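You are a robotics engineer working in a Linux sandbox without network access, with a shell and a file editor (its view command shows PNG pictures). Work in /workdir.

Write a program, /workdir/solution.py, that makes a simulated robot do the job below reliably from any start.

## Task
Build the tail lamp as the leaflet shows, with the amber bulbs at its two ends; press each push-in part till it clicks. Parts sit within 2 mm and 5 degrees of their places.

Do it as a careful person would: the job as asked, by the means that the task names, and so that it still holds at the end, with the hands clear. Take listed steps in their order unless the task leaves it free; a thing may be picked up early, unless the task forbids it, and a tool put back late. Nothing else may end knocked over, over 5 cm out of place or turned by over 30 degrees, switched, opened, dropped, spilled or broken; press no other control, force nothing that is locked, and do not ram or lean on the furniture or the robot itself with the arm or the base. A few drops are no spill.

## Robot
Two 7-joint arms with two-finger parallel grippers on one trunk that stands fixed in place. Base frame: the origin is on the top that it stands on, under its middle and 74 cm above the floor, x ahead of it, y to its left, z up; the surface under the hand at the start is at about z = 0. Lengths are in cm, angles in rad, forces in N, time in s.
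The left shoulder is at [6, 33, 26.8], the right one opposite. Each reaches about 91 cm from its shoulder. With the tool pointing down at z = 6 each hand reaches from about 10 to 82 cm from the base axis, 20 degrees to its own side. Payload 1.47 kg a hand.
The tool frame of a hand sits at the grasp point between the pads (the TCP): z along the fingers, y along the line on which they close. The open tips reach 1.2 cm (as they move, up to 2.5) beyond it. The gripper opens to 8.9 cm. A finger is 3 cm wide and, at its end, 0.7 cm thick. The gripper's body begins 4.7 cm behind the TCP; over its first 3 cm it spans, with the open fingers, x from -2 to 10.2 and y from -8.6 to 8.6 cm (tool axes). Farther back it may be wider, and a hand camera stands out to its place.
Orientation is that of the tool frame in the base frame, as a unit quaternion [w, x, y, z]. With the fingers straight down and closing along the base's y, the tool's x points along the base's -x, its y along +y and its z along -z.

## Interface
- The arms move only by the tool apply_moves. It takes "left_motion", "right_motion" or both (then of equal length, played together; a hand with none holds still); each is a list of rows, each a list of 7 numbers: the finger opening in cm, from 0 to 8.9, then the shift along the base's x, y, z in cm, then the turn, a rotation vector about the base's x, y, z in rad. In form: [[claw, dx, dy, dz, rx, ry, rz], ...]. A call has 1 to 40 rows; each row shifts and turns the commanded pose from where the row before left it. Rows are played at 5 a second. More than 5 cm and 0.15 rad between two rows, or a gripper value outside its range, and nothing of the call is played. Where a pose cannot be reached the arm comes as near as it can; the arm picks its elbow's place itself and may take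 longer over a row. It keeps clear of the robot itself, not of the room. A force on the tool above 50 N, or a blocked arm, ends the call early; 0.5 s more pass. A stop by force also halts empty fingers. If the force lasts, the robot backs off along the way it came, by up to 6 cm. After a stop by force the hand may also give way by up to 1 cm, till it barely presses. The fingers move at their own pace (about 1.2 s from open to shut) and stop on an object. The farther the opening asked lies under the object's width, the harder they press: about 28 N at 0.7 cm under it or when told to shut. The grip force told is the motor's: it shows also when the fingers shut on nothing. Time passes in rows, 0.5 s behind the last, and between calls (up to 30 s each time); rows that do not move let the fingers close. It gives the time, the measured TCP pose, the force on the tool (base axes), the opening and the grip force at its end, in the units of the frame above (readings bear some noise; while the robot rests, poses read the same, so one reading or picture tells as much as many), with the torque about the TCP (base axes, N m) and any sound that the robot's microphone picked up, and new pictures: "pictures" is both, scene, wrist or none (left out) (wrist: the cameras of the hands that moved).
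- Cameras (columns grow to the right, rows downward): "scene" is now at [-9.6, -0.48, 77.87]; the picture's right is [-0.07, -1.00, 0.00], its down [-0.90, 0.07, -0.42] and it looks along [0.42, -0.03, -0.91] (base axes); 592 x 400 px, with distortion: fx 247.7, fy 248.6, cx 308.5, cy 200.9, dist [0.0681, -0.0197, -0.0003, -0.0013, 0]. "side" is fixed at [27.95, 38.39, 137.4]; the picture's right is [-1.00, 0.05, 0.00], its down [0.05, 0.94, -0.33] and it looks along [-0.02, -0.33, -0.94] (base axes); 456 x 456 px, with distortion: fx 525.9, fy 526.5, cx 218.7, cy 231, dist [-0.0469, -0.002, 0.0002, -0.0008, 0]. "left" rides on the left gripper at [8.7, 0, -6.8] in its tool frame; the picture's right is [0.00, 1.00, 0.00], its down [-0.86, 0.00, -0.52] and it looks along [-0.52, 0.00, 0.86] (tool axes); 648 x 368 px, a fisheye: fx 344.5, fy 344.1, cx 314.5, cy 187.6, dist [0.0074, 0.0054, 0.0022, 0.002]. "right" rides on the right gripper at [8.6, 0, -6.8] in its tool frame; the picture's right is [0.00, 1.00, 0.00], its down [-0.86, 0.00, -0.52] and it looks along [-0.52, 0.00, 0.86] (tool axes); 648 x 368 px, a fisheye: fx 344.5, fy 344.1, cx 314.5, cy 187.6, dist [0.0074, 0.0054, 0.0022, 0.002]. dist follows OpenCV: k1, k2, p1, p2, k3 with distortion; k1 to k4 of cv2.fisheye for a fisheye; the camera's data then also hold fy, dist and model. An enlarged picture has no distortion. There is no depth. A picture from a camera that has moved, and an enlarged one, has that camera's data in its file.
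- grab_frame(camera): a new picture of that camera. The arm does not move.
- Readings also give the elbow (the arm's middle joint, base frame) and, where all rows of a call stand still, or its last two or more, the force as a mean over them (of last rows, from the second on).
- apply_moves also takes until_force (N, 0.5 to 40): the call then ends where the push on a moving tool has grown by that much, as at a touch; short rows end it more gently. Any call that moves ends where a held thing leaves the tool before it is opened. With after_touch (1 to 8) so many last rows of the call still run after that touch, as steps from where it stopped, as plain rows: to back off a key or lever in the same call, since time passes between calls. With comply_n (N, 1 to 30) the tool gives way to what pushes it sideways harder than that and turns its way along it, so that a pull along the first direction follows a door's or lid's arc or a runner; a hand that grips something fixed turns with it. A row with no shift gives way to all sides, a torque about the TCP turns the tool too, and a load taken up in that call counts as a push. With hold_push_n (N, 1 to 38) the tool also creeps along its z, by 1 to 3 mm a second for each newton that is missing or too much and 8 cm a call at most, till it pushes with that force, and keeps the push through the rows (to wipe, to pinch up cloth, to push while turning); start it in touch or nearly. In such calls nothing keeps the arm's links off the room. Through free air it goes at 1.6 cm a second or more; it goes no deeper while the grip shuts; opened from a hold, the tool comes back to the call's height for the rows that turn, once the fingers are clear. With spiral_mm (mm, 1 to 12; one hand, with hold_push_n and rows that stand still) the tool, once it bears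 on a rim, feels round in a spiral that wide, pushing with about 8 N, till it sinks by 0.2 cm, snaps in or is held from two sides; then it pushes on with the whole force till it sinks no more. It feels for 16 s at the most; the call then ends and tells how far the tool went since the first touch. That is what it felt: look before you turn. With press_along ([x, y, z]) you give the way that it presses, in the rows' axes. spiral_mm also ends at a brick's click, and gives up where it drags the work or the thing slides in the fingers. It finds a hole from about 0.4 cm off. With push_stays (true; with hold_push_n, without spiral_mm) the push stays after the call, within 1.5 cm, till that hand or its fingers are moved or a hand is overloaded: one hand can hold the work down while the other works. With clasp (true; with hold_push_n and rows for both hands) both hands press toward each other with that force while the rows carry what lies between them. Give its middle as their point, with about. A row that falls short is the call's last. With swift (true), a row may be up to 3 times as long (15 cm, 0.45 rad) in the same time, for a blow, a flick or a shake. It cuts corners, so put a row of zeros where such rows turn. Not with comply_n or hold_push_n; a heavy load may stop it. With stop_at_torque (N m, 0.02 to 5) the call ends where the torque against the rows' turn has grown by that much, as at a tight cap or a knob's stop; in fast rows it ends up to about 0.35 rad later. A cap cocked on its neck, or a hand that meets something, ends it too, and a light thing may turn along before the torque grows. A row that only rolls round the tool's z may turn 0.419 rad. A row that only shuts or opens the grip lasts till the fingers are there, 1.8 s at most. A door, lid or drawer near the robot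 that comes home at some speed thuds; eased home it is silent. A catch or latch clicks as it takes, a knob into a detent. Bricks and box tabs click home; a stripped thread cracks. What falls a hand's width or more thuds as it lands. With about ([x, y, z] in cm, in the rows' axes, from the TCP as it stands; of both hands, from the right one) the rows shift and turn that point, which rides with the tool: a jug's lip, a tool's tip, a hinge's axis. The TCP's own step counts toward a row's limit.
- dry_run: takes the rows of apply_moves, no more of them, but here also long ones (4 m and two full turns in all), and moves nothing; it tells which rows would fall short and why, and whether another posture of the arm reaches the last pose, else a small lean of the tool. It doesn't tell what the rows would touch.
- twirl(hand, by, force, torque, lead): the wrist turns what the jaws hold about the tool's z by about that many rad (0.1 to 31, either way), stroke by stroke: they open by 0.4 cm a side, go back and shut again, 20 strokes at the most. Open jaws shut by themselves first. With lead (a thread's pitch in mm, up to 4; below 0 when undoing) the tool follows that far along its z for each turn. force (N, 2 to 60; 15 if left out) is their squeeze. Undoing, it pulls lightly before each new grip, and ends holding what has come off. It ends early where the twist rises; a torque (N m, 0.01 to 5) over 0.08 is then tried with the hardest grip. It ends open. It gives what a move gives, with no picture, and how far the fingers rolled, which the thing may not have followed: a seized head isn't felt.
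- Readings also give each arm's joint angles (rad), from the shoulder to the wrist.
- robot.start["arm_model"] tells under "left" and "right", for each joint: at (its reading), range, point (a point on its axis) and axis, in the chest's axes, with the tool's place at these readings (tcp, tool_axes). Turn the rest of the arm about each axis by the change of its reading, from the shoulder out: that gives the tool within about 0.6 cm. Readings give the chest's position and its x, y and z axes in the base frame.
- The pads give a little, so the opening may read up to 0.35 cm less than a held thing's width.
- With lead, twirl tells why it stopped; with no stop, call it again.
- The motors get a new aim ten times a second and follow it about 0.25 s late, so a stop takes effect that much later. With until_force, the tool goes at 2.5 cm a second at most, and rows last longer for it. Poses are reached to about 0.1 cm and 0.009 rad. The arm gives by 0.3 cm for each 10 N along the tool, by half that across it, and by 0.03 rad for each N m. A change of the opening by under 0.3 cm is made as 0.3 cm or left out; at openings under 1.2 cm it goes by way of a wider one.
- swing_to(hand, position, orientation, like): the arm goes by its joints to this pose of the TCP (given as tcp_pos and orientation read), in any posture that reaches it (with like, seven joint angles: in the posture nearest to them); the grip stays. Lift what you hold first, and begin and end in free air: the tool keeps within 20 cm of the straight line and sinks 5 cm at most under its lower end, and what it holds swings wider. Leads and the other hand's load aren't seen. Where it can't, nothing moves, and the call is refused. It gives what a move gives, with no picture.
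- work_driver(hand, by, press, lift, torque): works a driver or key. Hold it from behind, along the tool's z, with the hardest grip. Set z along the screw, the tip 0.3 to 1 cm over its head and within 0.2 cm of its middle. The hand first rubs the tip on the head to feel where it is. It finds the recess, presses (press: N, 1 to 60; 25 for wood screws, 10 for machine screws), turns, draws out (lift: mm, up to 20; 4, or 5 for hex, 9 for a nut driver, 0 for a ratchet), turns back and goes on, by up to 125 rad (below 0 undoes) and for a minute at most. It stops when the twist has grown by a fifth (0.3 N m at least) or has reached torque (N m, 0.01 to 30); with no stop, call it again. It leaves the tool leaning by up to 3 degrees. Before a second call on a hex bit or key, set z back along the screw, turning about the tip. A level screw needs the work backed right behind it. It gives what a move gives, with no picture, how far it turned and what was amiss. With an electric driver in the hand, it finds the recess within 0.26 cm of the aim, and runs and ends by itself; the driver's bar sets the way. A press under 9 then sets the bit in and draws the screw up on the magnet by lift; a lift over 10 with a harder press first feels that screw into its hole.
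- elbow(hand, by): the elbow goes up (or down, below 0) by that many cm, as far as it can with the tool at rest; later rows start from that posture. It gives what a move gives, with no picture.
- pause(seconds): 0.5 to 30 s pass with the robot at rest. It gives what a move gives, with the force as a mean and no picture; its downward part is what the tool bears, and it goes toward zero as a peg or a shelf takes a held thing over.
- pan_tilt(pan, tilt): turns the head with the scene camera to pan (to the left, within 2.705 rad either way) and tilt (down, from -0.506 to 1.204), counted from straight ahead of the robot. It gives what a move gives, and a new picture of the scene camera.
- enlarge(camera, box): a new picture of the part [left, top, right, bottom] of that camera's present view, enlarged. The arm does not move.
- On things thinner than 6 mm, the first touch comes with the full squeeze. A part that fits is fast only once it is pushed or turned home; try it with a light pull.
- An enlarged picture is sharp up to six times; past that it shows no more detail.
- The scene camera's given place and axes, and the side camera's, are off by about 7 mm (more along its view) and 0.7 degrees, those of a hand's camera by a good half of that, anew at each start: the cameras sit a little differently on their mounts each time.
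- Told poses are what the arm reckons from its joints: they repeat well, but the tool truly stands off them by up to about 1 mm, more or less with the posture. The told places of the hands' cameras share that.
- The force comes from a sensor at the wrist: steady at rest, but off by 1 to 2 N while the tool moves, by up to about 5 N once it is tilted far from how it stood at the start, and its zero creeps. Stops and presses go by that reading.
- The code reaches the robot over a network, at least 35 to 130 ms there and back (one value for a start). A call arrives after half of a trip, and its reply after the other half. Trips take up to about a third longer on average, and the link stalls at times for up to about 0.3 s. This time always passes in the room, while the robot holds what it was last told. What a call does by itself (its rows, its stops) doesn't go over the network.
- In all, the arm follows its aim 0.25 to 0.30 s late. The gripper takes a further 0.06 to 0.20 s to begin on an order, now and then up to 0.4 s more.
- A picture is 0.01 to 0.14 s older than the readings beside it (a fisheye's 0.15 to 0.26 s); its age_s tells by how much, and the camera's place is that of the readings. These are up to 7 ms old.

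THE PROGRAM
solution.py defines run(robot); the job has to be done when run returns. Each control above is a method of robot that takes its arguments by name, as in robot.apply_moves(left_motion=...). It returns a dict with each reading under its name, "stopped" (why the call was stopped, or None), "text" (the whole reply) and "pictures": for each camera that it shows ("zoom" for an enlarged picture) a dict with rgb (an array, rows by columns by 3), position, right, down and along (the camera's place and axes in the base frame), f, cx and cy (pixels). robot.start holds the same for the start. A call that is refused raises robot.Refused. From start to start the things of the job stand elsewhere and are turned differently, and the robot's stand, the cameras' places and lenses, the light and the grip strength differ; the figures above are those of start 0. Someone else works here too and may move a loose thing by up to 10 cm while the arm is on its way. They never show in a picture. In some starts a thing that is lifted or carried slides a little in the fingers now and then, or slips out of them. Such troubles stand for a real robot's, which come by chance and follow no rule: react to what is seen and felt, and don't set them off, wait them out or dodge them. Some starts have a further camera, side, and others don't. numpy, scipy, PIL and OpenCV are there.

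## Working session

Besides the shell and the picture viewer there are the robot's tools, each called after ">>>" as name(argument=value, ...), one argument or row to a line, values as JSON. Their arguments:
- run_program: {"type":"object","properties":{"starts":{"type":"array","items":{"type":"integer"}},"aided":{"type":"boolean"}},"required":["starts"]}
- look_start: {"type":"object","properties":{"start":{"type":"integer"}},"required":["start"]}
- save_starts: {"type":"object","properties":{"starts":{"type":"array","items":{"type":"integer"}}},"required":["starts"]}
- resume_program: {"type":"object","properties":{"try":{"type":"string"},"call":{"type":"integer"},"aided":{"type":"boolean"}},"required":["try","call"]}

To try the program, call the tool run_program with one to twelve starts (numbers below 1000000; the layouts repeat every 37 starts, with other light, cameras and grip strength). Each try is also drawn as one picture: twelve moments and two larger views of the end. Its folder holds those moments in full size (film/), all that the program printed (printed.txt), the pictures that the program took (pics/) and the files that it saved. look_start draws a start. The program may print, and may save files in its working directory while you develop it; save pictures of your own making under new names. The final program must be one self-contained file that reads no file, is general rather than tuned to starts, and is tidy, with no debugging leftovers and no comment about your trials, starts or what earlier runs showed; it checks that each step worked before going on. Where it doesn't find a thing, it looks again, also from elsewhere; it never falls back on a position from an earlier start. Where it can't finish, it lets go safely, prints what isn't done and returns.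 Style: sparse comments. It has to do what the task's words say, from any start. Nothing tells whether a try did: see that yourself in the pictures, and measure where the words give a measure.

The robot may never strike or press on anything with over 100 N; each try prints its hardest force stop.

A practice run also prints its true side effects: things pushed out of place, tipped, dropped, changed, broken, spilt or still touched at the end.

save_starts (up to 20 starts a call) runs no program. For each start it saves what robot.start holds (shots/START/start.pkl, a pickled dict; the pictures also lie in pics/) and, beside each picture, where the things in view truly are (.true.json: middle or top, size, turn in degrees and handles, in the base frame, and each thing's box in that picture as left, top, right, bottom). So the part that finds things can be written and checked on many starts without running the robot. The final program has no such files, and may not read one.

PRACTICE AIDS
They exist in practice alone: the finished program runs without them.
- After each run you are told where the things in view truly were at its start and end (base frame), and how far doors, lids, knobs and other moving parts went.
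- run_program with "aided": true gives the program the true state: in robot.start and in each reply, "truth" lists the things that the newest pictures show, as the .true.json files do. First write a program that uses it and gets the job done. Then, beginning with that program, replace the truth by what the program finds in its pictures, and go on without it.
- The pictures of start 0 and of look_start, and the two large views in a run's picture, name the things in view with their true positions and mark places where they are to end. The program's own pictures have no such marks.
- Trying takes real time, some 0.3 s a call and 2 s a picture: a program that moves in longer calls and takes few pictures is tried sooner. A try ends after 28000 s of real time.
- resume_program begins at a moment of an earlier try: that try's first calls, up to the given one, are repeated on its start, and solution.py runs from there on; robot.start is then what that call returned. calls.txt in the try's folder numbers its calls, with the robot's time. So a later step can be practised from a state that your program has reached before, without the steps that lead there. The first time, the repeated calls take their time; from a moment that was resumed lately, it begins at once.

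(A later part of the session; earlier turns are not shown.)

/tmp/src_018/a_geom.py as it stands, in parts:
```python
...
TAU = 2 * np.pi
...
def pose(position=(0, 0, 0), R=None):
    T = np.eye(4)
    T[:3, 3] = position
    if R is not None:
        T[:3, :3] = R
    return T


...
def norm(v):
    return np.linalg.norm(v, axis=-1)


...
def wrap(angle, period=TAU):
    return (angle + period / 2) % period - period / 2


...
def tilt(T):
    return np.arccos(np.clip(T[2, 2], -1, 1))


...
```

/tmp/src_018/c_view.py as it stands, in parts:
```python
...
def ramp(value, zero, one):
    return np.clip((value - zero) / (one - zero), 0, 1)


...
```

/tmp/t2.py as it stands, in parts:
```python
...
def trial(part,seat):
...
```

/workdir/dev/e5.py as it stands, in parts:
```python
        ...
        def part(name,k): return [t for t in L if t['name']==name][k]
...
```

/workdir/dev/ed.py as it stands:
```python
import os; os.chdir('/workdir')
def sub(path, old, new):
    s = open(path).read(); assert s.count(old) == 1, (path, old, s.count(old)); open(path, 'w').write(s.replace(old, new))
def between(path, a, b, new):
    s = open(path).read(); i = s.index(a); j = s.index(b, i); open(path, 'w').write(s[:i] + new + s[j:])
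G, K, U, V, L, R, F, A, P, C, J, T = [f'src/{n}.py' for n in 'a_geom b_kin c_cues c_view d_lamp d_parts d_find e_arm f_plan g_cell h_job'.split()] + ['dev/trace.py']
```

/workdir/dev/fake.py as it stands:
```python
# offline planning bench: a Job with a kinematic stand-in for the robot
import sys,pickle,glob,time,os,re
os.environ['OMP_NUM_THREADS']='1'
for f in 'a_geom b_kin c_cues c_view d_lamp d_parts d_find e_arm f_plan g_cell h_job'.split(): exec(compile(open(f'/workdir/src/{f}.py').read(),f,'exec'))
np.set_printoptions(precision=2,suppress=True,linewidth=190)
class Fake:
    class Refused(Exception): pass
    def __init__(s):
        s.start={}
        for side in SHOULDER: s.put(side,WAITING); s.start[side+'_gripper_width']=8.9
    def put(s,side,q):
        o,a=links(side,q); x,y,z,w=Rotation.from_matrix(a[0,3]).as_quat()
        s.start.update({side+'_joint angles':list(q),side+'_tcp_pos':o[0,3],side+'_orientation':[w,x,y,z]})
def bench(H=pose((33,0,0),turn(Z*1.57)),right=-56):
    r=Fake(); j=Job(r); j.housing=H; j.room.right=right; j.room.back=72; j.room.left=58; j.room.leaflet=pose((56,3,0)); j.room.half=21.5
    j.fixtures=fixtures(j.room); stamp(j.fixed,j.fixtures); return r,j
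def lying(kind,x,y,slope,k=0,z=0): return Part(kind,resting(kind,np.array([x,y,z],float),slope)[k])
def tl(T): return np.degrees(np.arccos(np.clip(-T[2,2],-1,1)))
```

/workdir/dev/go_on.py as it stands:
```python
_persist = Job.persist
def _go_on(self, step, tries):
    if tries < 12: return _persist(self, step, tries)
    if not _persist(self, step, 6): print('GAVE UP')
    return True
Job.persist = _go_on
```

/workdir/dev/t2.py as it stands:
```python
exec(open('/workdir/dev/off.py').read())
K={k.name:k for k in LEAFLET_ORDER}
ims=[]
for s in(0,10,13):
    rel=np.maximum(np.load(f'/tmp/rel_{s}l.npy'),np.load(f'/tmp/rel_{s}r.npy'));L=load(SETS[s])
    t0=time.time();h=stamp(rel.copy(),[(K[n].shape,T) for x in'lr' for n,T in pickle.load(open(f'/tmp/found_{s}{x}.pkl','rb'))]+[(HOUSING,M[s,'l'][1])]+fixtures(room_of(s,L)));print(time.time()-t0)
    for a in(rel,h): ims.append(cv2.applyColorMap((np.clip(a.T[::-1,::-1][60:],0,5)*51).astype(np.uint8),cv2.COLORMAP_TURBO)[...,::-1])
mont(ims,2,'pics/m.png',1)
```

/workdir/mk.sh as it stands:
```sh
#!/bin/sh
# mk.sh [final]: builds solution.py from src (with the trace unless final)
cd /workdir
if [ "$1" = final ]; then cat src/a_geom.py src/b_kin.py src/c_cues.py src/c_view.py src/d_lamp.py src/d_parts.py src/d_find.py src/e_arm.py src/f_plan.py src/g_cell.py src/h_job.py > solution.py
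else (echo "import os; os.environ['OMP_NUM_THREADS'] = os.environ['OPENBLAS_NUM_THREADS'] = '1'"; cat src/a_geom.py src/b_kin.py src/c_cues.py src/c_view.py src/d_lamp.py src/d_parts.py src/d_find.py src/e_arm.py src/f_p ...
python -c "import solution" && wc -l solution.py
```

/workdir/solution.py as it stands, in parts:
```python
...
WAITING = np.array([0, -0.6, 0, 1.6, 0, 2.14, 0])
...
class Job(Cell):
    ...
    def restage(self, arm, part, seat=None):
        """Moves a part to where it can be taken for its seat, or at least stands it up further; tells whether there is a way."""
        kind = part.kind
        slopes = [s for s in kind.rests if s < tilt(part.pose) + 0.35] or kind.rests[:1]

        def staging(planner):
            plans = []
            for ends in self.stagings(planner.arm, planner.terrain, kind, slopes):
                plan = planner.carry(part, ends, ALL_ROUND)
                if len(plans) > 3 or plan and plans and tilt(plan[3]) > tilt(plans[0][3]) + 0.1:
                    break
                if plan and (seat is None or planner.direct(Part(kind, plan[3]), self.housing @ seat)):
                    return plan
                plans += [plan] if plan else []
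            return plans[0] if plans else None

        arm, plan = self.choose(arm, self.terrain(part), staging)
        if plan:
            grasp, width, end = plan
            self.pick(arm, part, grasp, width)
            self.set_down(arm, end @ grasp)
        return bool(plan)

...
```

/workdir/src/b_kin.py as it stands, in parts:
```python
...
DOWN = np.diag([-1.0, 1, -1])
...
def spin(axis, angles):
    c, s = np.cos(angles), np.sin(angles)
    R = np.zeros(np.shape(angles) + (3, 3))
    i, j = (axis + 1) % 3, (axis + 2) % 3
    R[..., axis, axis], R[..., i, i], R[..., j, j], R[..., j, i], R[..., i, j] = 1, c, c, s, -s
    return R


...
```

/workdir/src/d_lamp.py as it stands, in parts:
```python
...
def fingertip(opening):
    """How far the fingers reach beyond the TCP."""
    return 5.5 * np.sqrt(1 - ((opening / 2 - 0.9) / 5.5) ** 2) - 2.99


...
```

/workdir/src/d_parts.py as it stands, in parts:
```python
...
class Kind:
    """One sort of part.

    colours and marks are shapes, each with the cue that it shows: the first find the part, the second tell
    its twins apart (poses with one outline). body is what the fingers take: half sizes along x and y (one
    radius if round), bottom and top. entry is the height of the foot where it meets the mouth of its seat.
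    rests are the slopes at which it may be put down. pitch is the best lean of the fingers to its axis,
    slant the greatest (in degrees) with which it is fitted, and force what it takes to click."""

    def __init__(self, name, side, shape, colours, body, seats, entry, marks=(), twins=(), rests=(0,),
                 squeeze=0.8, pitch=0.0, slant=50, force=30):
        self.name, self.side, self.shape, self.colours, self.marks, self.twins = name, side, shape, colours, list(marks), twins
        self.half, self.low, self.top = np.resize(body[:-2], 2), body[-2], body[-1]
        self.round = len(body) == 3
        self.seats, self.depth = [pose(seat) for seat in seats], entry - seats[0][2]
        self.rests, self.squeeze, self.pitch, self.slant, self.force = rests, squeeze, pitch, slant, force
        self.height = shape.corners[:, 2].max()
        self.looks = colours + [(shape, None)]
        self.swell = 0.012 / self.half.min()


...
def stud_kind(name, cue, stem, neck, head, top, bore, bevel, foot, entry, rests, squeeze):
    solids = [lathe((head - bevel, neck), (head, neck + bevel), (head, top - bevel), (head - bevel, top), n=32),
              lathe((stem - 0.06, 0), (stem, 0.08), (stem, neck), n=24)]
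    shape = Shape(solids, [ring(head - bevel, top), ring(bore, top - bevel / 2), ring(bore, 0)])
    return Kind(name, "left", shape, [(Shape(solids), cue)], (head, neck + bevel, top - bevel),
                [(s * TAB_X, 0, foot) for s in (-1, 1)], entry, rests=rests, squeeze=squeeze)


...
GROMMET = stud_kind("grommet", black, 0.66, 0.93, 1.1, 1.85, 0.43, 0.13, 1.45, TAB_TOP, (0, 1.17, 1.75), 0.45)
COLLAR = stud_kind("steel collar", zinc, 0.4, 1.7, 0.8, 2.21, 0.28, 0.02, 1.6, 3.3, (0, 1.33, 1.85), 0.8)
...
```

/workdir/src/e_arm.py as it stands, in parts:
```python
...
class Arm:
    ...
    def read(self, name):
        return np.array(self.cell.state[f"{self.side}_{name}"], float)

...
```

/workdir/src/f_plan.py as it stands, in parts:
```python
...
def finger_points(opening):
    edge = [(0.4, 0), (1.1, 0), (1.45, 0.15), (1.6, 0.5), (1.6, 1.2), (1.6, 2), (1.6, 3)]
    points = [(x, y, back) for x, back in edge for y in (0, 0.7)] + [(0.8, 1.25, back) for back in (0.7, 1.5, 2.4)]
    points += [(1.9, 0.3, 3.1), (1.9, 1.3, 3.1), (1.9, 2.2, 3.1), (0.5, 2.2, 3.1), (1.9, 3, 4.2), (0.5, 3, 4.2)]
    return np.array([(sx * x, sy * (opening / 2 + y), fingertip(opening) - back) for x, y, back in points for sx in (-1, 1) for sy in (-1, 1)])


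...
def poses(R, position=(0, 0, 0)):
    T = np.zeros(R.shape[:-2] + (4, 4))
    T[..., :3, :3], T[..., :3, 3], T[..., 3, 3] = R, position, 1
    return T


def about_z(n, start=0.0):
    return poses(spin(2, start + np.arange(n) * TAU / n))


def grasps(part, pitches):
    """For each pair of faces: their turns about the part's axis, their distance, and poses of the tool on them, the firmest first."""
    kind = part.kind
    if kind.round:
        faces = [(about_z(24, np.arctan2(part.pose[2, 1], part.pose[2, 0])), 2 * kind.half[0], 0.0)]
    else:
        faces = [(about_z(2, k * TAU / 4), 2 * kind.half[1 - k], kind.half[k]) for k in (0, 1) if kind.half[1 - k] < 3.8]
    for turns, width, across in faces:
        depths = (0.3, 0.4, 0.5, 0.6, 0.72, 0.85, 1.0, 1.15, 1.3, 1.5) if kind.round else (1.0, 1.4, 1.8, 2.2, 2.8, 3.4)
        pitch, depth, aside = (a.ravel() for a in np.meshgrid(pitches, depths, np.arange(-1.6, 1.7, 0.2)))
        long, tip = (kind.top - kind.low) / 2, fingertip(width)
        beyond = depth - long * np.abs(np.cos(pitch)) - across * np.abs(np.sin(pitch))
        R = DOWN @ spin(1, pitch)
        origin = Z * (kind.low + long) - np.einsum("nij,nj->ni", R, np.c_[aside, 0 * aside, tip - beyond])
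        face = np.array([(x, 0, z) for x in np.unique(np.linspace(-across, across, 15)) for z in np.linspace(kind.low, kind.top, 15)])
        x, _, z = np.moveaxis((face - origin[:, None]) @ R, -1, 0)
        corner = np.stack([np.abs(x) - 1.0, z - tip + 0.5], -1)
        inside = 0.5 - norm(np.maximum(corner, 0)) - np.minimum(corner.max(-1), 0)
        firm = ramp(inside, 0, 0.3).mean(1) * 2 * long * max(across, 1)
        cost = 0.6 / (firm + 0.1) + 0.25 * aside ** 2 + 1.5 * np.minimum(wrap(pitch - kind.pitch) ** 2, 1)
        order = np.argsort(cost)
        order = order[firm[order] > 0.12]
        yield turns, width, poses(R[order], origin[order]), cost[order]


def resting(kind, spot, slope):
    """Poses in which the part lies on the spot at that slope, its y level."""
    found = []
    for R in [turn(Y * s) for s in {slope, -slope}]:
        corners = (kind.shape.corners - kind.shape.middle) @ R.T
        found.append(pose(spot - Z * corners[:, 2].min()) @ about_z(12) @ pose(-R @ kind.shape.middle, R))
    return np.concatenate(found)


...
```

```bash
cd /workdir && python - <<'E'
exec(open('dev/ed.py').read())
between(P,'def grasps(','def resting(','''def grasps(part, pitches):
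    """For each pair of faces: their turns about the part's axis, their distance, and poses of the tool on them, the firmest first."""
    kind = part.kind
    by_stem = kind.stem and tilt(part.pose) > 2.6
    half, low, top = kind.stem if by_stem else (kind.half, kind.low, kind.top)
    if kind.round:
        faces = [(about_z(24, np.arctan2(part.pose[2, 1], part.pose[2, 0])), 2 * half[0], 0.0)]
    else:
        faces = [(about_z(2, k * TAU / 4), 2 * half[1 - k], half[k]) for k in (0, 1) if half[1 - k] < 3.8]
    for turns, width, across in faces:
        depths = (0.3, 0.4, 0.5, 0.6, 0.72, 0.85, 1.0, 1.15, 1.3, 1.5) if kind.round else (1.0, 1.4, 1.8, 2.2, 2.8, 3.4)
        pitch, depth, aside = (a.ravel() for a in np.meshgrid(pitches, depths, np.arange(-1.6, 1.7, 0.2)))
        long, tip = (top - low) / 2, fingertip(width)
        beyond = depth - long * np.abs(np.cos(pitch)) - across * np.abs(np.sin(pitch))
        R = DOWN @ spin(1, pitch)
        origin = Z * (low + long) - np.einsum("nij,nj->ni", R, np.c_[aside, 0 * aside, tip - beyond])
        face = np.array([(x, 0, z) for x in np.unique(np.linspace(-across, across, 15)) for z in np.linspace(low, top, 15)])
        x, _, z = np.moveaxis((face - origin[:, None]) @ R, -1, 0)
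        corner = np.stack([np.abs(x) - 1.0, z - tip + 0.5], -1)
        inside = 0.5 - norm(np.maximum(corner, 0)) - np.minimum(corner.max(-1), 0)
        firm = ramp(inside, 0, 0.3).mean(1) * 2 * long * max(across, 1)
        if by_stem:
            firm *= origin[:, 2] + (R[:, 2] @ finger_points(width).T).max(1) < top
        cost = 0.6 / (firm + 0.1) + 0.25 * aside ** 2 + 1.5 * np.minimum(wrap(pitch - kind.pitch) ** 2, 1)
        order = np.argsort(cost)
        order = order[firm[order] > 0.12]
        yield turns, width, poses(R[order], origin[order]), cost[order]


''')
sub(R,'slant=50, force=30):','slant=50, force=30, stem=None):')
sub(R,'''        self.round = len(body) == 3
''','''        self.round, self.stem = len(body) == 3, stem
''')
sub(R,'''entry, rests=rests, squeeze=squeeze)''','''entry, rests=rests, squeeze=squeeze, stem=([stem], 0.05, neck - 0.12))''')
sub(R,'''radius if round), bottom and top. entry is''','''radius if round), bottom and top; stem is the same for one that stands on its head. entry is''')
E
cat > /tmp/t3.py <<'E'
exec(open('/tmp/t2.py').read().split('for x,y in')[0])
for x,y in ((14.7,37.4),(15,29),(18,33),(22,40),(34,22)):
    trial(lying(GROMMET,x,y,np.pi),GROMMET.seats[0])
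trial(lying(COLLAR,33,24,np.pi),COLLAR.seats[0])
E
python /tmp/t3.py
```

```text
grommet [14.7 37.4  0.9] t180 views 0.61 0.21 | l direct - | r direct - restage [('l', 40), (array([34., 22.,  4.]), 40)] 10.0s
grommet [15.  29.   0.9] t180 views 0.63 0.66 | l direct - | r direct - restage [('l', 40), (array([34., 22.,  4.]), 40)] 8.5s
grommet [18.  33.   0.9] t180 views 0.63 0.46 | l direct - | r direct - restage [('l', 60), (array([36., 22.,  3.]), 20)] 6.1s
grommet [22.  40.   0.9] t180 views 0.63 0.63 | l direct - | r direct - restage [('l', 60), (array([36., 22.,  3.]), 20)] 7.1s
grommet [34.  22.   0.9] t180 views 0.63 0.71 | l direct - | r direct - restage [('l', 60), (array([35., 23.,  3.]), 20)] 7.1s
steel collar [33.  24.   1.1] t180 views 0.71 0.71 | l direct - | r direct - restage [('l', 60), (array([35., 22.,  3.]), 14)] 21.6s
```

```bash
cd /workdir && python - <<'E'
exec(open('dev/ed.py').read())
sub(J,'''if s < tilt(part.pose) + 0.35] or kind.rests[:1]''','''if -0.35 < tilt(part.pose) - s < 1.8] or kind.rests[:1]''')
E
./mk.sh dev dev/go_on.py && python -m pyflakes solution.py 2>/dev/null | head
```

```text
1956 solution.py
```

>>> run_program(
  starts=[0,1,3,7,9,10,12,16],
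  aided=true,
)

```text
start 0: the program ran to its end; ended at 4579 s after 2019 calls; force stops 2, the hardest at 74 N; side effects: none; picture: runs/022_start0/film.png
truly, at the start (base frame, cm): tail lamp housing middle [25.2, -4.4, 1.9], turned 155.0 degrees; reflector cup middle [38.7, 29.3, 1.8], turned -94.0 degrees; reflector cup middle [42.8, 26.2, 1.8], turned -90.0 degrees; reflector cup middle [35.8, 33.2, 1.8], turned -90.0 degrees; reflector cup middle [41.6, 18.0, 1.8], turned 106.0 degrees; steel collar middle [22.8, 23.7, 2.2], turned -90.0 degrees; steel collar middle [25.0, 20.2, 1.5], turned 111.0 degrees; amber bulb middle [28.8, 23.7, 3.0], turned -90.0 degrees; clear bulb middle [30.8, 33.2, 2.8], turned 51.0 degrees; clear bulb middle [28.8, 28.7, 3.0], turned -90.0 degrees; amber bulb middle [31.4, 15.3, 2.8], turned 148.0 degrees; small plate bulb middle [35.8, 18.7, 2.3], turned -90.0 degrees; red lens middle [43.6, -25.7, 3.2], turned 89.0 degrees; indicator lens middle [33.9, -28.3, 3.2], turned -83.0 degrees; indicator lens middle [35.0, -37.0, 3.2], turned -83.0 degrees; small plate lens middle [41.7, -38.6, 2.5], turned 65.0 degrees
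truly, at the end (base frame, cm): tail lamp housing middle [26.4, -5.4, 1.9], turned 155.0 degrees; reflector cup middle [24.7, -4.3, 4.3], turned 158.0 degrees; reflector cup middle [29.0, -6.6, 3.7], turned 42.0 degrees; reflector cup middle [18.0, -1.4, 3.7], turned 65.0 degrees; reflector cup middle [34.9, -9.3, 3.7], turned 146.0 degrees; steel collar middle [39.4, -11.4, 2.7], turned 50.0 degrees; steel collar middle [13.5, 0.7, 2.1], turned 123.0 degrees; amber bulb middle [42.3, -19.7, 1.0], turned 105.0 degrees; clear bulb middle [28.9, -6.5, 4.8], turned 155.0 degrees; clear bulb middle [25.6, -3.9, 4.7], turned -97.0 degrees; amber bulb middle [18.0, -1.4, 4.9], turned 156.0 degrees; small plate bulb middle [28.7, -0.6, 4.3], turned 155.0 degrees; red lens middle [27.5, -6.0, 5.7], turned -31.0 degrees; indicator lens middle [42.5, -1.5, 2.8], turned -41.0 degrees; indicator lens middle [43.4, 5.7, 2.9], turned 65.0 degrees; small plate lens middle [36.2, 6.7, 1.6], turned 60.0 degrees
2019 calls 397 pics 5258s cpu 272s 243MB | 1580:fingers find no way to grommet. 1589:fingers find no way to grommet. 1598:fingers find no way to grommet. 1607:fingers find no way to grommet. 1616:fingers find no way to grommet. 1616:GAVE UP 1690:hand met something on its way down. 1733:hand met something on its way down. 1776:hand met something on its way down. 1881:steel collar does not find its seat. 1905:steel collar cannot be fitted as it is held. 1929:arm stopped: stopped (left hand): force on tool passed its limit at 74 N (readings are from after stop); commanded pose is now measured one. 1987:GAVE UP 2019:The tail lamp is built.

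start 1: the program ran to its end; ended at 2102 s after 1014 calls; force stops 0; side effects: none; picture: runs/022_start1/film.png
truly, at the start (base frame, cm): tail lamp housing middle [25.4, -5.7, 1.9], turned 33.0 degrees; reflector cup middle [44.5, 38.0, 1.5], turned 81.0 degrees; reflector cup middle [46.2, 22.5, 1.8], turned -54.0 degrees; reflector cup middle [34.3, 38.0, 1.5], turned -27.0 degrees; reflector cup middle [32.6, 20.4, 1.8], turned -5.0 degrees; steel collar middle [47.9, 15.7, 0.6], turned -101.0 degrees; steel collar middle [32.8, 15.4, 2.0], turned -15.0 degrees; amber bulb middle [26.2, 22.7, 2.8], turned -72.0 degrees; clear bulb middle [28.8, 33.7, 3.0], turned -90.0 degrees; clear bulb middle [32.0, 29.8, 2.8], turned -171.0 degrees; amber bulb middle [25.1, 12.9, 1.0], turned 171.0 degrees; small plate bulb middle [39.8, 15.7, 2.1], turned 75.0 degrees; red lens middle [44.8, -32.5, 3.2], turned -93.0 degrees; indicator lens middle [36.1, -27.8, 3.2], turned -116.0 degrees; indicator lens middle [47.8, -48.0, 2.8], turned -34.0 degrees; small plate lens middle [39.4, -45.7, 2.5], turned -129.0 degrees
truly, at the end (base frame, cm): tail lamp housing middle [25.4, -5.7, 1.9], turned 33.0 degrees; reflector cup middle [27.7, -4.2, 3.7], turned 175.0 degrees; reflector cup middle [17.6, -10.7, 3.7], turned -128.0 degrees; reflector cup middle [33.2, -0.6, 3.7], turned 49.0 degrees; reflector cup middle [23.1, -7.2, 3.7], turned 148.0 degrees; steel collar middle [37.5, 2.3, 2.1], turned 140.0 degrees; steel collar middle [13.4, -13.4, 2.7], turned 29.0 degrees; amber bulb middle [17.6, -10.7, 4.8], turned 32.0 degrees; clear bulb middle [27.7, -4.2, 4.8], turned -148.0 degrees; clear bulb middle [23.1, -7.2, 4.8], turned -148.0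 degrees; amber bulb middle [33.2, -0.6, 4.8], turned -147.0 degrees; small plate bulb middle [28.3, -10.1, 4.1], turned 35.0 degrees; red lens middle [25.4, -5.7, 5.1], turned -147.0 degrees; indicator lens middle [17.6, -10.7, 5.1], turned -147.0 degrees; indicator lens middle [33.2, -0.6, 5.1], turned -147.0 degrees; small plate lens middle [28.3, -10.1, 4.4], turned -147.0 degrees
1014 calls 196 pics 2099s cpu 211s 234MB | 79:there is no free way for arm. 479:Putting a part down: there is no free way for arm. 561:round reflector cannot be fitted as it is held. 618:arm found no way. 718:fingers find no way to grommet. 728:fingers find no way to grommet. 737:fingers find no way to grommet. 746:fingers find no way to grommet. 755:fingers find no way to grommet. 764:fingers find no way to grommet. 764:GAVE UP 807:there is no free way for arm. 869:fingers find no way to steel collar. 878:fingers find no way to steel collar. 890:fingers find no way to steel collar. 890:GAVE UP 1013:GAVE UP 1014:The tail lamp is built.

start 3: the program ran to its end; ended at 1708 s after 856 calls; force stops 1, the hardest at 57 N; side effects: none; picture: runs/022_start3/film.png
truly, at the start (base frame, cm): tail lamp housing middle [40.5, -6.0, 1.9], turned -82.0 degrees; reflector cup middle [52.8, 38.2, 1.4], turned -173.0 degrees; reflector cup middle [53.1, 28.6, 1.5], turned -48.0 degrees; reflector cup middle [39.1, 35.1, 1.8], turned 56.0 degrees; reflector cup middle [41.2, 26.1, 1.8], turned -90.0 degrees; steel collar middle [50.5, 16.8, 2.0], turned 54.0 degrees; steel collar middle [51.6, 20.7, 2.0], turned -124.0 degrees; amber bulb middle [31.6, 25.4, 2.8], turned -1.0 degrees; clear bulb middle [32.5, 34.8, 2.8], turned -22.0 degrees; clear bulb middle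 [34.2, 28.6, 3.0], turned -90.0 degrees; amber bulb middle [34.4, 11.8, 1.0], turned -1.0 degrees; small plate bulb middle [43.9, 19.5, 2.1], turned -59.0 degrees; red lens middle [52.9, -34.7, 3.0], turned 128.0 degrees; indicator lens middle [38.6, -29.6, 3.2], turned -90.0 degrees; indicator lens middle [42.0, -38.0, 3.2], turned -4.0 degrees; small plate lens middle [51.0, -45.5, 2.5], turned -108.0 degrees
truly, at the end (base frame, cm): tail lamp housing middle [40.5, -6.0, 1.9], turned -82.0 degrees; reflector cup middle [39.2, 3.2, 3.7], turned -132.0 degrees; reflector cup middle [40.2, -3.3, 3.7], turned -8.0 degrees; reflector cup middle [40.9, -8.7, 3.7], turned -10.0 degrees; reflector cup middle [41.8, -15.2, 3.7], turned -83.0 degrees; steel collar middle [38.5, 8.2, 2.7], turned -12.0 degrees; steel collar middle [42.5, -20.1, 2.7], turned -113.0 degrees; amber bulb middle [39.2, 3.3, 4.8], turned -83.0 degrees; clear bulb middle [40.1, -3.2, 4.8], turned 98.0 degrees; clear bulb middle [40.9, -8.7, 4.8], turned -81.0 degrees; amber bulb middle [41.8, -15.2, 4.8], turned 98.0 degrees; small plate bulb middle [35.3, -6.7, 4.1], turned -84.0 degrees; red lens middle [40.5, -6.0, 5.1], turned -82.0 degrees; indicator lens middle [39.2, 3.3, 5.1], turned 98.0 degrees; indicator lens middle [41.8, -15.2, 5.1], turned 98.0 degrees; small plate lens middle [35.3, -6.7, 4.4], turned -82.0 degrees
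856 calls 162 pics 1870s cpu 108s 201MB | 467:round reflector cannot be fitted as it is held. 560:arm found no way. 561:Putting a part down: arm stopped: stopped (left hand): force on tool passed its limit at 57 N (readings are from after stop); commanded pose is now measured one. 574:grommet is not where it was. 595:fingers find no way to grommet. 856:The tail lamp is built.

start 7: the program ran to its end; ended at 1816 s after 922 calls; force stops 1, the hardest at 52 N; side effects: none; picture: runs/022_start7/film.png
truly, at the start (base frame, cm): tail lamp housing middle [25.9, 1.3, 1.9], turned 161.0 degrees; reflector cup middle [47.7, 32.1, 1.5], turned 106.0 degrees; reflector cup middle [44.5, 24.0, 1.8], turned -127.0 degrees; reflector cup middle [33.6, 40.3, 1.8], turned 53.0 degrees; reflector cup middle [35.8, 31.2, 1.8], turned -90.0 degrees; steel collar middle [17.9, 27.8, 1.1], turned -33.0 degrees; steel collar middle [19.7, 19.0, 0.6], turned 11.0 degrees; amber bulb middle [28.8, 28.7, 3.0], turned -90.0 degrees; clear bulb middle [26.3, 41.1, 2.8], turned -105.0 degrees; clear bulb middle [28.8, 33.7, 3.0], turned -90.0 degrees; amber bulb middle [33.1, 23.0, 2.8], turned 66.0 degrees; small plate bulb middle [38.3, 21.6, 2.1], turned -36.0 degrees; red lens middle [41.4, -24.0, 3.2], turned -81.0 degrees; indicator lens middle [27.4, -21.2, 3.2], turned 48.0 degrees; indicator lens middle [33.2, -35.6, 3.2], turned -65.0 degrees; small plate lens middle [40.4, -41.9, 1.3], turned -17.0 degrees
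truly, at the end (base frame, cm): tail lamp housing middle [26.3, 0.8, 1.9], turned 161.0 degrees; reflector cup middle [28.9, -0.1, 3.7], turned 147.0 degrees; reflector cup middle [35.1, -2.2, 3.7], turned -176.0 degrees; reflector cup middle [23.8, 1.7, 3.7], turned -96.0 degrees; reflector cup middle [17.6, 3.8, 3.7], turned 147.0 degrees; steel collar middle [12.8, 5.5, 2.7], turned 180.0 degrees; steel collar middle [39.8, -3.8, 2.7], turned -122.0 degrees; amber bulb middle [35.1, -2.2, 4.8], turned -18.0 degrees; clear bulb middle [28.9, -0.1, 4.8], turned -18.0 degrees; clear bulb middle [23.9, 1.9, 4.8], turned -64.0 degrees; amber bulb middle [17.5, 3.8, 4.8], turned 161.0 degrees; small plate bulb middle [28.0, 5.8, 4.1], turned -16.0 degrees; red lens middle [26.4, 0.8, 5.2], turned -19.0 degrees; indicator lens middle [17.6, 3.8, 5.1], turned -19.0 degrees; indicator lens middle [35.1, -2.2, 5.1], turned -19.0 degrees; small plate lens middle [28.1, 5.8, 4.5], turned -19.0 degrees
922 calls 174 pics 1912s cpu 130s 235MB | 265:arm found no way. 339:fingers find no way to clear bulb. 348:fingers find no way to clear bulb. 357:fingers find no way to clear bulb. 366:fingers find no way to clear bulb. 375:fingers find no way to clear bulb. 375:GAVE UP 508:there is no free way for arm. 666:grommet cannot be fitted as it is held. 737:arm found no way. 790:a pose is out of reach. 884:arm stopped: stopped (right hand): force on tool passed its limit at 52 N (readings are from after stop); commanded pose is now measured one. 922:The tail lamp is built.

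start 9: the program ran to its end; ended at 2116 s after 1080 calls; force stops 2, the hardest at 89 N; side effects: none; picture: runs/022_start9/film.png
truly, at the start (base frame, cm): tail lamp housing middle [34.5, 4.0, 1.9], turned -89.0 degrees; reflector cup middle [45.8, 26.1, 1.8], turned 52.0 degrees; reflector cup middle [43.8, 33.4, 1.8], turned 3.0 degrees; reflector cup middle [34.9, 48.3, 1.4], turned 163.0 degrees; reflector cup middle [35.8, 36.2, 1.8], turned -90.0 degrees; steel collar middle [19.9, 24.7, 1.0], turned 7.0 degrees; steel collar middle [33.8, 31.5, 2.0], turned 19.0 degrees; amber bulb middle [26.6, 34.1, 2.8], turned -174.0 degrees; clear bulb middle [32.5, 42.4, 2.8], turned 147.0 degrees; clear bulb middle [25.8, 39.4, 2.8], turned -171.0 degrees; amber bulb middle [25.6, 28.9, 2.8], turned -50.0 degrees; small plate bulb middle [38.7, 24.4, 1.2], turned 29.0 degrees; red lens middle [47.4, -24.9, 3.0], turned 85.0 degrees; indicator lens middle [33.6, -19.6, 3.2], turned -93.0 degrees; indicator lens middle [19.6, -17.9, 3.2], turned -3.0 degrees; small plate lens middle [32.4, -36.3, 2.5], turned 10.0 degrees
truly, at the end (base frame, cm): tail lamp housing middle [34.5, 4.0, 1.9], turned -89.0 degrees; reflector cup middle [34.7, -5.3, 3.7], turned -37.0 degrees; reflector cup middle [34.4, 6.7, 3.7], turned 76.0 degrees; reflector cup middle [34.2, 13.4, 3.7], turned -133.0 degrees; reflector cup middle [34.6, 1.3, 3.7], turned -147.0 degrees; steel collar middle [34.1, 18.4, 2.7], turned -36.0 degrees; steel collar middle [34.9, -10.5, 2.1], turned 98.0 degrees; amber bulb middle [34.7, -5.3, 4.8], turned 91.0 degrees; clear bulb middle [34.6, 1.3, 4.8], turned -89.0 degrees; clear bulb middle [34.4, 6.8, 4.8], turned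 91.0 degrees; amber bulb middle [34.3, 13.3, 4.8], turned 91.0 degrees; small plate bulb middle [29.2, 3.9, 4.1], turned 91.0 degrees; red lens middle [34.5, 4.0, 5.1], turned -89.0 degrees; indicator lens middle [34.7, -5.3, 5.1], turned 91.0 degrees; indicator lens middle [34.3, 13.3, 5.1], turned -89.0 degrees; small plate lens middle [29.2, 3.9, 4.4], turned -89.0 degrees
1080 calls 213 pics 2158s cpu 164s 216MB |  one. 737:grommet is not where it was. 749:GAVE UP 758:grommet is not where it was. 786:grommet slipped out. 818:grommet slipped out. 841:fingers find no way to grommet. 850:fingers find no way to grommet. 859:fingers find no way to grommet. 859:GAVE UP 869:there is no free way for arm. 907:arm stopped: stopped (left hand): force on tool passed its limit at 50 N (readings are from after stop); commanded pose is now measured one. 1009:fingers find no way to steel collar. 1018:fingers find no way to steel collar. 1041:fingers find no way to steel collar. 1041:GAVE UP 1080:The tail lamp is built.

start 10: the program ran to its end; ended at 2533 s after 1256 calls; force stops 4, the hardest at 61 N; side effects: none; picture: runs/022_start10/film.png
truly, at the start (base frame, cm): tail lamp housing middle [29.5, -4.9, 1.9], turned -177.0 degrees; reflector cup middle [44.2, 36.4, 1.8], turned -19.0 degrees; reflector cup middle [47.6, 21.9, 1.5], turned -76.0 degrees; reflector cup middle [35.8, 33.2, 1.8], turned -90.0 degrees; reflector cup middle [37.3, 14.3, 1.5], turned -107.0 degrees; steel collar middle [38.6, 21.4, 2.0], turned -135.0 degrees; steel collar middle [22.7, 20.3, 2.0], turned -78.0 degrees; amber bulb middle [28.8, 23.7, 3.0], turned -90.0 degrees; clear bulb middle [28.8, 33.7, 3.0], turned -90.0 degrees; clear bulb middle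 [26.3, 28.1, 2.8], turned 1.0 degrees; amber bulb middle [24.9, 9.7, 1.0], turned 60.0 degrees; small plate bulb middle [30.7, 13.7, 0.6], turned -6.0 degrees; red lens middle [46.1, -27.4, 3.0], turned -90.0 degrees; indicator lens middle [34.7, -26.6, 3.2], turned 89.0 degrees; indicator lens middle [34.7, -38.6, 3.2], turned -86.0 degrees; small plate lens middle [16.3, -33.3, 1.3], turned 109.0 degrees
truly, at the end (base frame, cm): tail lamp housing middle [29.2, -4.4, 1.9], turned -178.0 degrees; reflector cup middle [32.0, -4.4, 3.7], turned 88.0 degrees; reflector cup middle [38.6, -4.2, 3.7], turned -58.0 degrees; reflector cup middle [26.5, -4.5, 3.7], turned -178.0 degrees; reflector cup middle [19.9, -4.8, 3.7], turned -129.0 degrees; steel collar middle [43.6, -4.0, 2.7], turned -79.0 degrees; steel collar middle [46.9, 8.5, 0.6], turned -68.0 degrees; amber bulb middle [38.5, -4.2, 4.8], turned 1.0 degrees; clear bulb middle [26.5, -4.5, 4.8], turned 1.0 degrees; clear bulb middle [32.0, -4.4, 4.8], turned -178.0 degrees; amber bulb middle [23.5, 8.9, 1.0], turned -150.0 degrees; small plate bulb middle [31.3, 8.5, 0.6], turned 90.0 degrees; red lens middle [29.2, -4.4, 5.1], turned 2.0 degrees; indicator lens middle [38.5, -4.2, 5.1], turned -178.0 degrees; indicator lens middle [15.0, 7.1, 2.3], turned 23.0 degrees; small plate lens middle [29.1, 0.9, 4.4], turned -178.0 degrees
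1256 calls 218 pics 2529s cpu 163s 241MB | 354:GAVE UP 397:arm stopped: stopped (left hand): force on tool passed its limit at 57 N (readings are from after stop); commanded pose is now measured one. 540:GAVE UP 661:small lens cannot be fitted as it is held. 803:arm found no way. 927:arm found no way. 1002:steel collar is not where it was. 1138:steel collar cannot be fitted as it is held. 1162:there is no free way for arm. 1186:there is no free way for arm. 1186:Putting a part down: there is no free way for arm. 1204:there is no free way for arm. 1204:GAVE UP 1256:The tail lamp is built.

start 12: the program ran to its end; ended at 2180 s after 1104 calls; force stops 0; side effects: none; picture: runs/022_start12/film.png
truly, at the start (base frame, cm): tail lamp housing middle [32.6, 0.2, 1.9], turned -83.0 degrees; reflector cup middle [47.8, 38.2, 1.8], turned -90.0 degrees; reflector cup middle [47.8, 31.2, 1.8], turned -90.0 degrees; reflector cup middle [39.4, 41.7, 1.8], turned 86.0 degrees; reflector cup middle [47.5, 24.0, 1.8], turned 127.0 degrees; steel collar middle [37.3, 32.8, 2.0], turned 172.0 degrees; steel collar middle [37.0, 27.2, 2.0], turned 12.0 degrees; amber bulb middle [33.8, 28.7, 3.0], turned -90.0 degrees; clear bulb middle [31.8, 43.0, 1.9], turned 107.0 degrees; clear bulb middle [30.9, 34.5, 2.8], turned -103.0 degrees; amber bulb middle [25.3, 23.9, 2.8], turned 148.0 degrees; small plate bulb middle [40.8, 23.7, 2.3], turned -90.0 degrees; red lens middle [52.2, -31.3, 3.2], turned 67.0 degrees; indicator lens middle [40.2, -24.2, 3.2], turned -89.0 degrees; indicator lens middle [40.2, -39.2, 3.2], turned -139.0 degrees; small plate lens middle [51.6, -42.6, 2.2], turned 90.0 degrees
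truly, at the end (base frame, cm): tail lamp housing middle [32.6, 0.2, 1.9], turned -83.0 degrees; reflector cup middle [33.7, -9.0, 3.7], turned -160.0 degrees; reflector cup middle [32.9, -2.5, 3.7], turned 179.0 degrees; reflector cup middle [32.3, 2.9, 3.7], turned 169.0 degrees; reflector cup middle [31.4, 9.5, 3.7], turned 55.0 degrees; steel collar middle [30.9, 14.4, 2.7], turned 152.0 degrees; steel collar middle [44.9, 24.4, 1.5], turned 14.0 degrees; amber bulb middle [31.4, 9.4, 4.8], turned 97.0 degrees; clear bulb middle [33.0, -2.3, 4.7], turned 27.0 degrees; clear bulb middle [32.2, 2.9, 4.8], turned -80.0 degrees; amber bulb middle [33.7, -9.0, 4.8], turned -79.0 degrees; small plate bulb middle [27.3, -0.4, 4.1], turned 94.0 degrees; red lens middle [32.6, 0.2, 5.1], turned -83.0 degrees; indicator lens middle [33.7, -9.0, 5.1], turned 97.0 degrees; indicator lens middle [31.4, 9.4, 5.1], turned -82.0 degrees; small plate lens middle [27.3, -0.4, 4.4], turned -83.0 degrees
1104 calls 238 pics 2409s cpu 222s 221MB | grommet. 791:grommet slipped out. 804:GAVE UP 822:clear bulb is not where it was. 843:fingers find no way to grommet. 852:fingers find no way to grommet. 861:grommet is not where it was. 882:fingers find no way to grommet. 891:fingers find no way to grommet. 891:GAVE UP 952:fingers find no way to steel collar. 961:fingers find no way to steel collar. 970:fingers find no way to steel collar. 979:fingers find no way to steel collar. 988:fingers find no way to steel collar. 997:fingers find no way to steel collar. 997:GAVE UP 1059:relay cannot be fitted as it is held. 1104:The tail lamp is built.

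start 16: the program ran to its end; ended at 2484 s after 1242 calls; force stops 2, the hardest at 101 N; side effects: none; picture: runs/022_start16/film.png
truly, at the start (base frame, cm): tail lamp housing middle [24.6, 3.6, 1.9], turned 146.0 degrees; reflector cup middle [46.9, 46.5, 1.5], turned 45.0 degrees; reflector cup middle [44.0, 27.8, 1.8], turned 107.0 degrees; reflector cup middle [35.8, 43.2, 1.8], turned -90.0 degrees; reflector cup middle [35.8, 36.2, 1.8], turned -90.0 degrees; steel collar middle [20.5, 27.6, 2.0], turned -123.0 degrees; steel collar middle [26.0, 26.4, 2.0], turned -162.0 degrees; amber bulb middle [25.9, 37.3, 1.9], turned -136.0 degrees; clear bulb middle [28.8, 43.7, 3.0], turned -90.0 degrees; clear bulb middle [28.8, 38.7, 3.0], turned -90.0 degrees; amber bulb middle [32.4, 27.3, 2.8], turned -151.0 degrees; small plate bulb middle [35.8, 28.7, 2.3], turned -90.0 degrees; red lens middle [42.7, -22.4, 3.2], turned -93.0 degrees; indicator lens middle [18.0, -19.9, 2.9], turned -172.0 degrees; indicator lens middle [33.6, -28.0, 3.2], turned -93.0 degrees; small plate lens middle [38.8, -35.9, 2.5], turned 68.0 degrees
truly, at the end (base frame, cm): tail lamp housing middle [23.8, 1.6, 1.9], turned 149.0 degrees; reflector cup middle [26.2, 0.1, 3.7], turned -78.0 degrees; reflector cup middle [15.8, 6.4, 3.7], turned 135.0 degrees; reflector cup middle [21.4, 3.0, 3.7], turned 178.0 degrees; reflector cup middle [31.7, -3.2, 3.7], turned 119.0 degrees; steel collar middle [36.3, -5.9, 2.1], turned 22.0 degrees; steel collar middle [25.3, 23.6, 0.6], turned 74.0 degrees; amber bulb middle [15.8, 6.4, 4.8], turned -32.0 degrees; clear bulb middle [15.7, -8.5, 1.0], turned -60.0 degrees; clear bulb middle [26.1, 0.1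, 4.8], turned 149.0 degrees; amber bulb middle [31.7, -3.3, 4.8], turned 152.0 degrees; small plate bulb middle [26.5, 6.1, 4.1], turned 153.0 degrees; red lens middle [23.8, 1.6, 5.2], turned -31.0 degrees; indicator lens middle [15.8, 6.4, 5.1], turned 149.0 degrees; indicator lens middle [31.7, -3.3, 5.1], turned -32.0 degrees; small plate lens middle [26.5, 6.1, 4.4], turned 149.0 degrees
1242 calls 254 pics 2603s cpu 230s 216MB | no way to steel collar. 996:fingers find no way to steel collar. 1005:fingers find no way to steel collar. 1014:fingers find no way to steel collar. 1014:GAVE UP 1041:arm stopped: stopped (right hand): force on tool passed its limit at 60 N (readings are from after stop); commanded pose is now measured one. 1058:fingers find no way to steel collar. 1067:fingers find no way to steel collar. 1076:fingers find no way to steel collar. 1085:steel collar is not where it was. 1106:fingers find no way to steel collar. 1106:GAVE UP 1201:relay does not line up with its seat. 1242:The tail lamp is built.
```

```bash
cd /workdir && ls && wc -l src/*.py && ls runs | tail -12
```

```text
dev
mk.sh
pics
runs
shots
solution.py
src
start0
truthsum.py
  168 src/a_geom.py
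   94 src/b_kin.py
   55 src/c_cues.py
  155 src/c_view.py
  173 src/d_find.py
  154 src/d_lamp.py
  119 src/d_parts.py
  211 src/e_arm.py
  243 src/f_plan.py
  207 src/g_cell.py
  285 src/h_job.py
 1864 total
019_start1
019_start7
020_start9
021_start9
022_start0
022_start1
022_start10
022_start12
022_start16
022_start3
022_start7
022_start9
```

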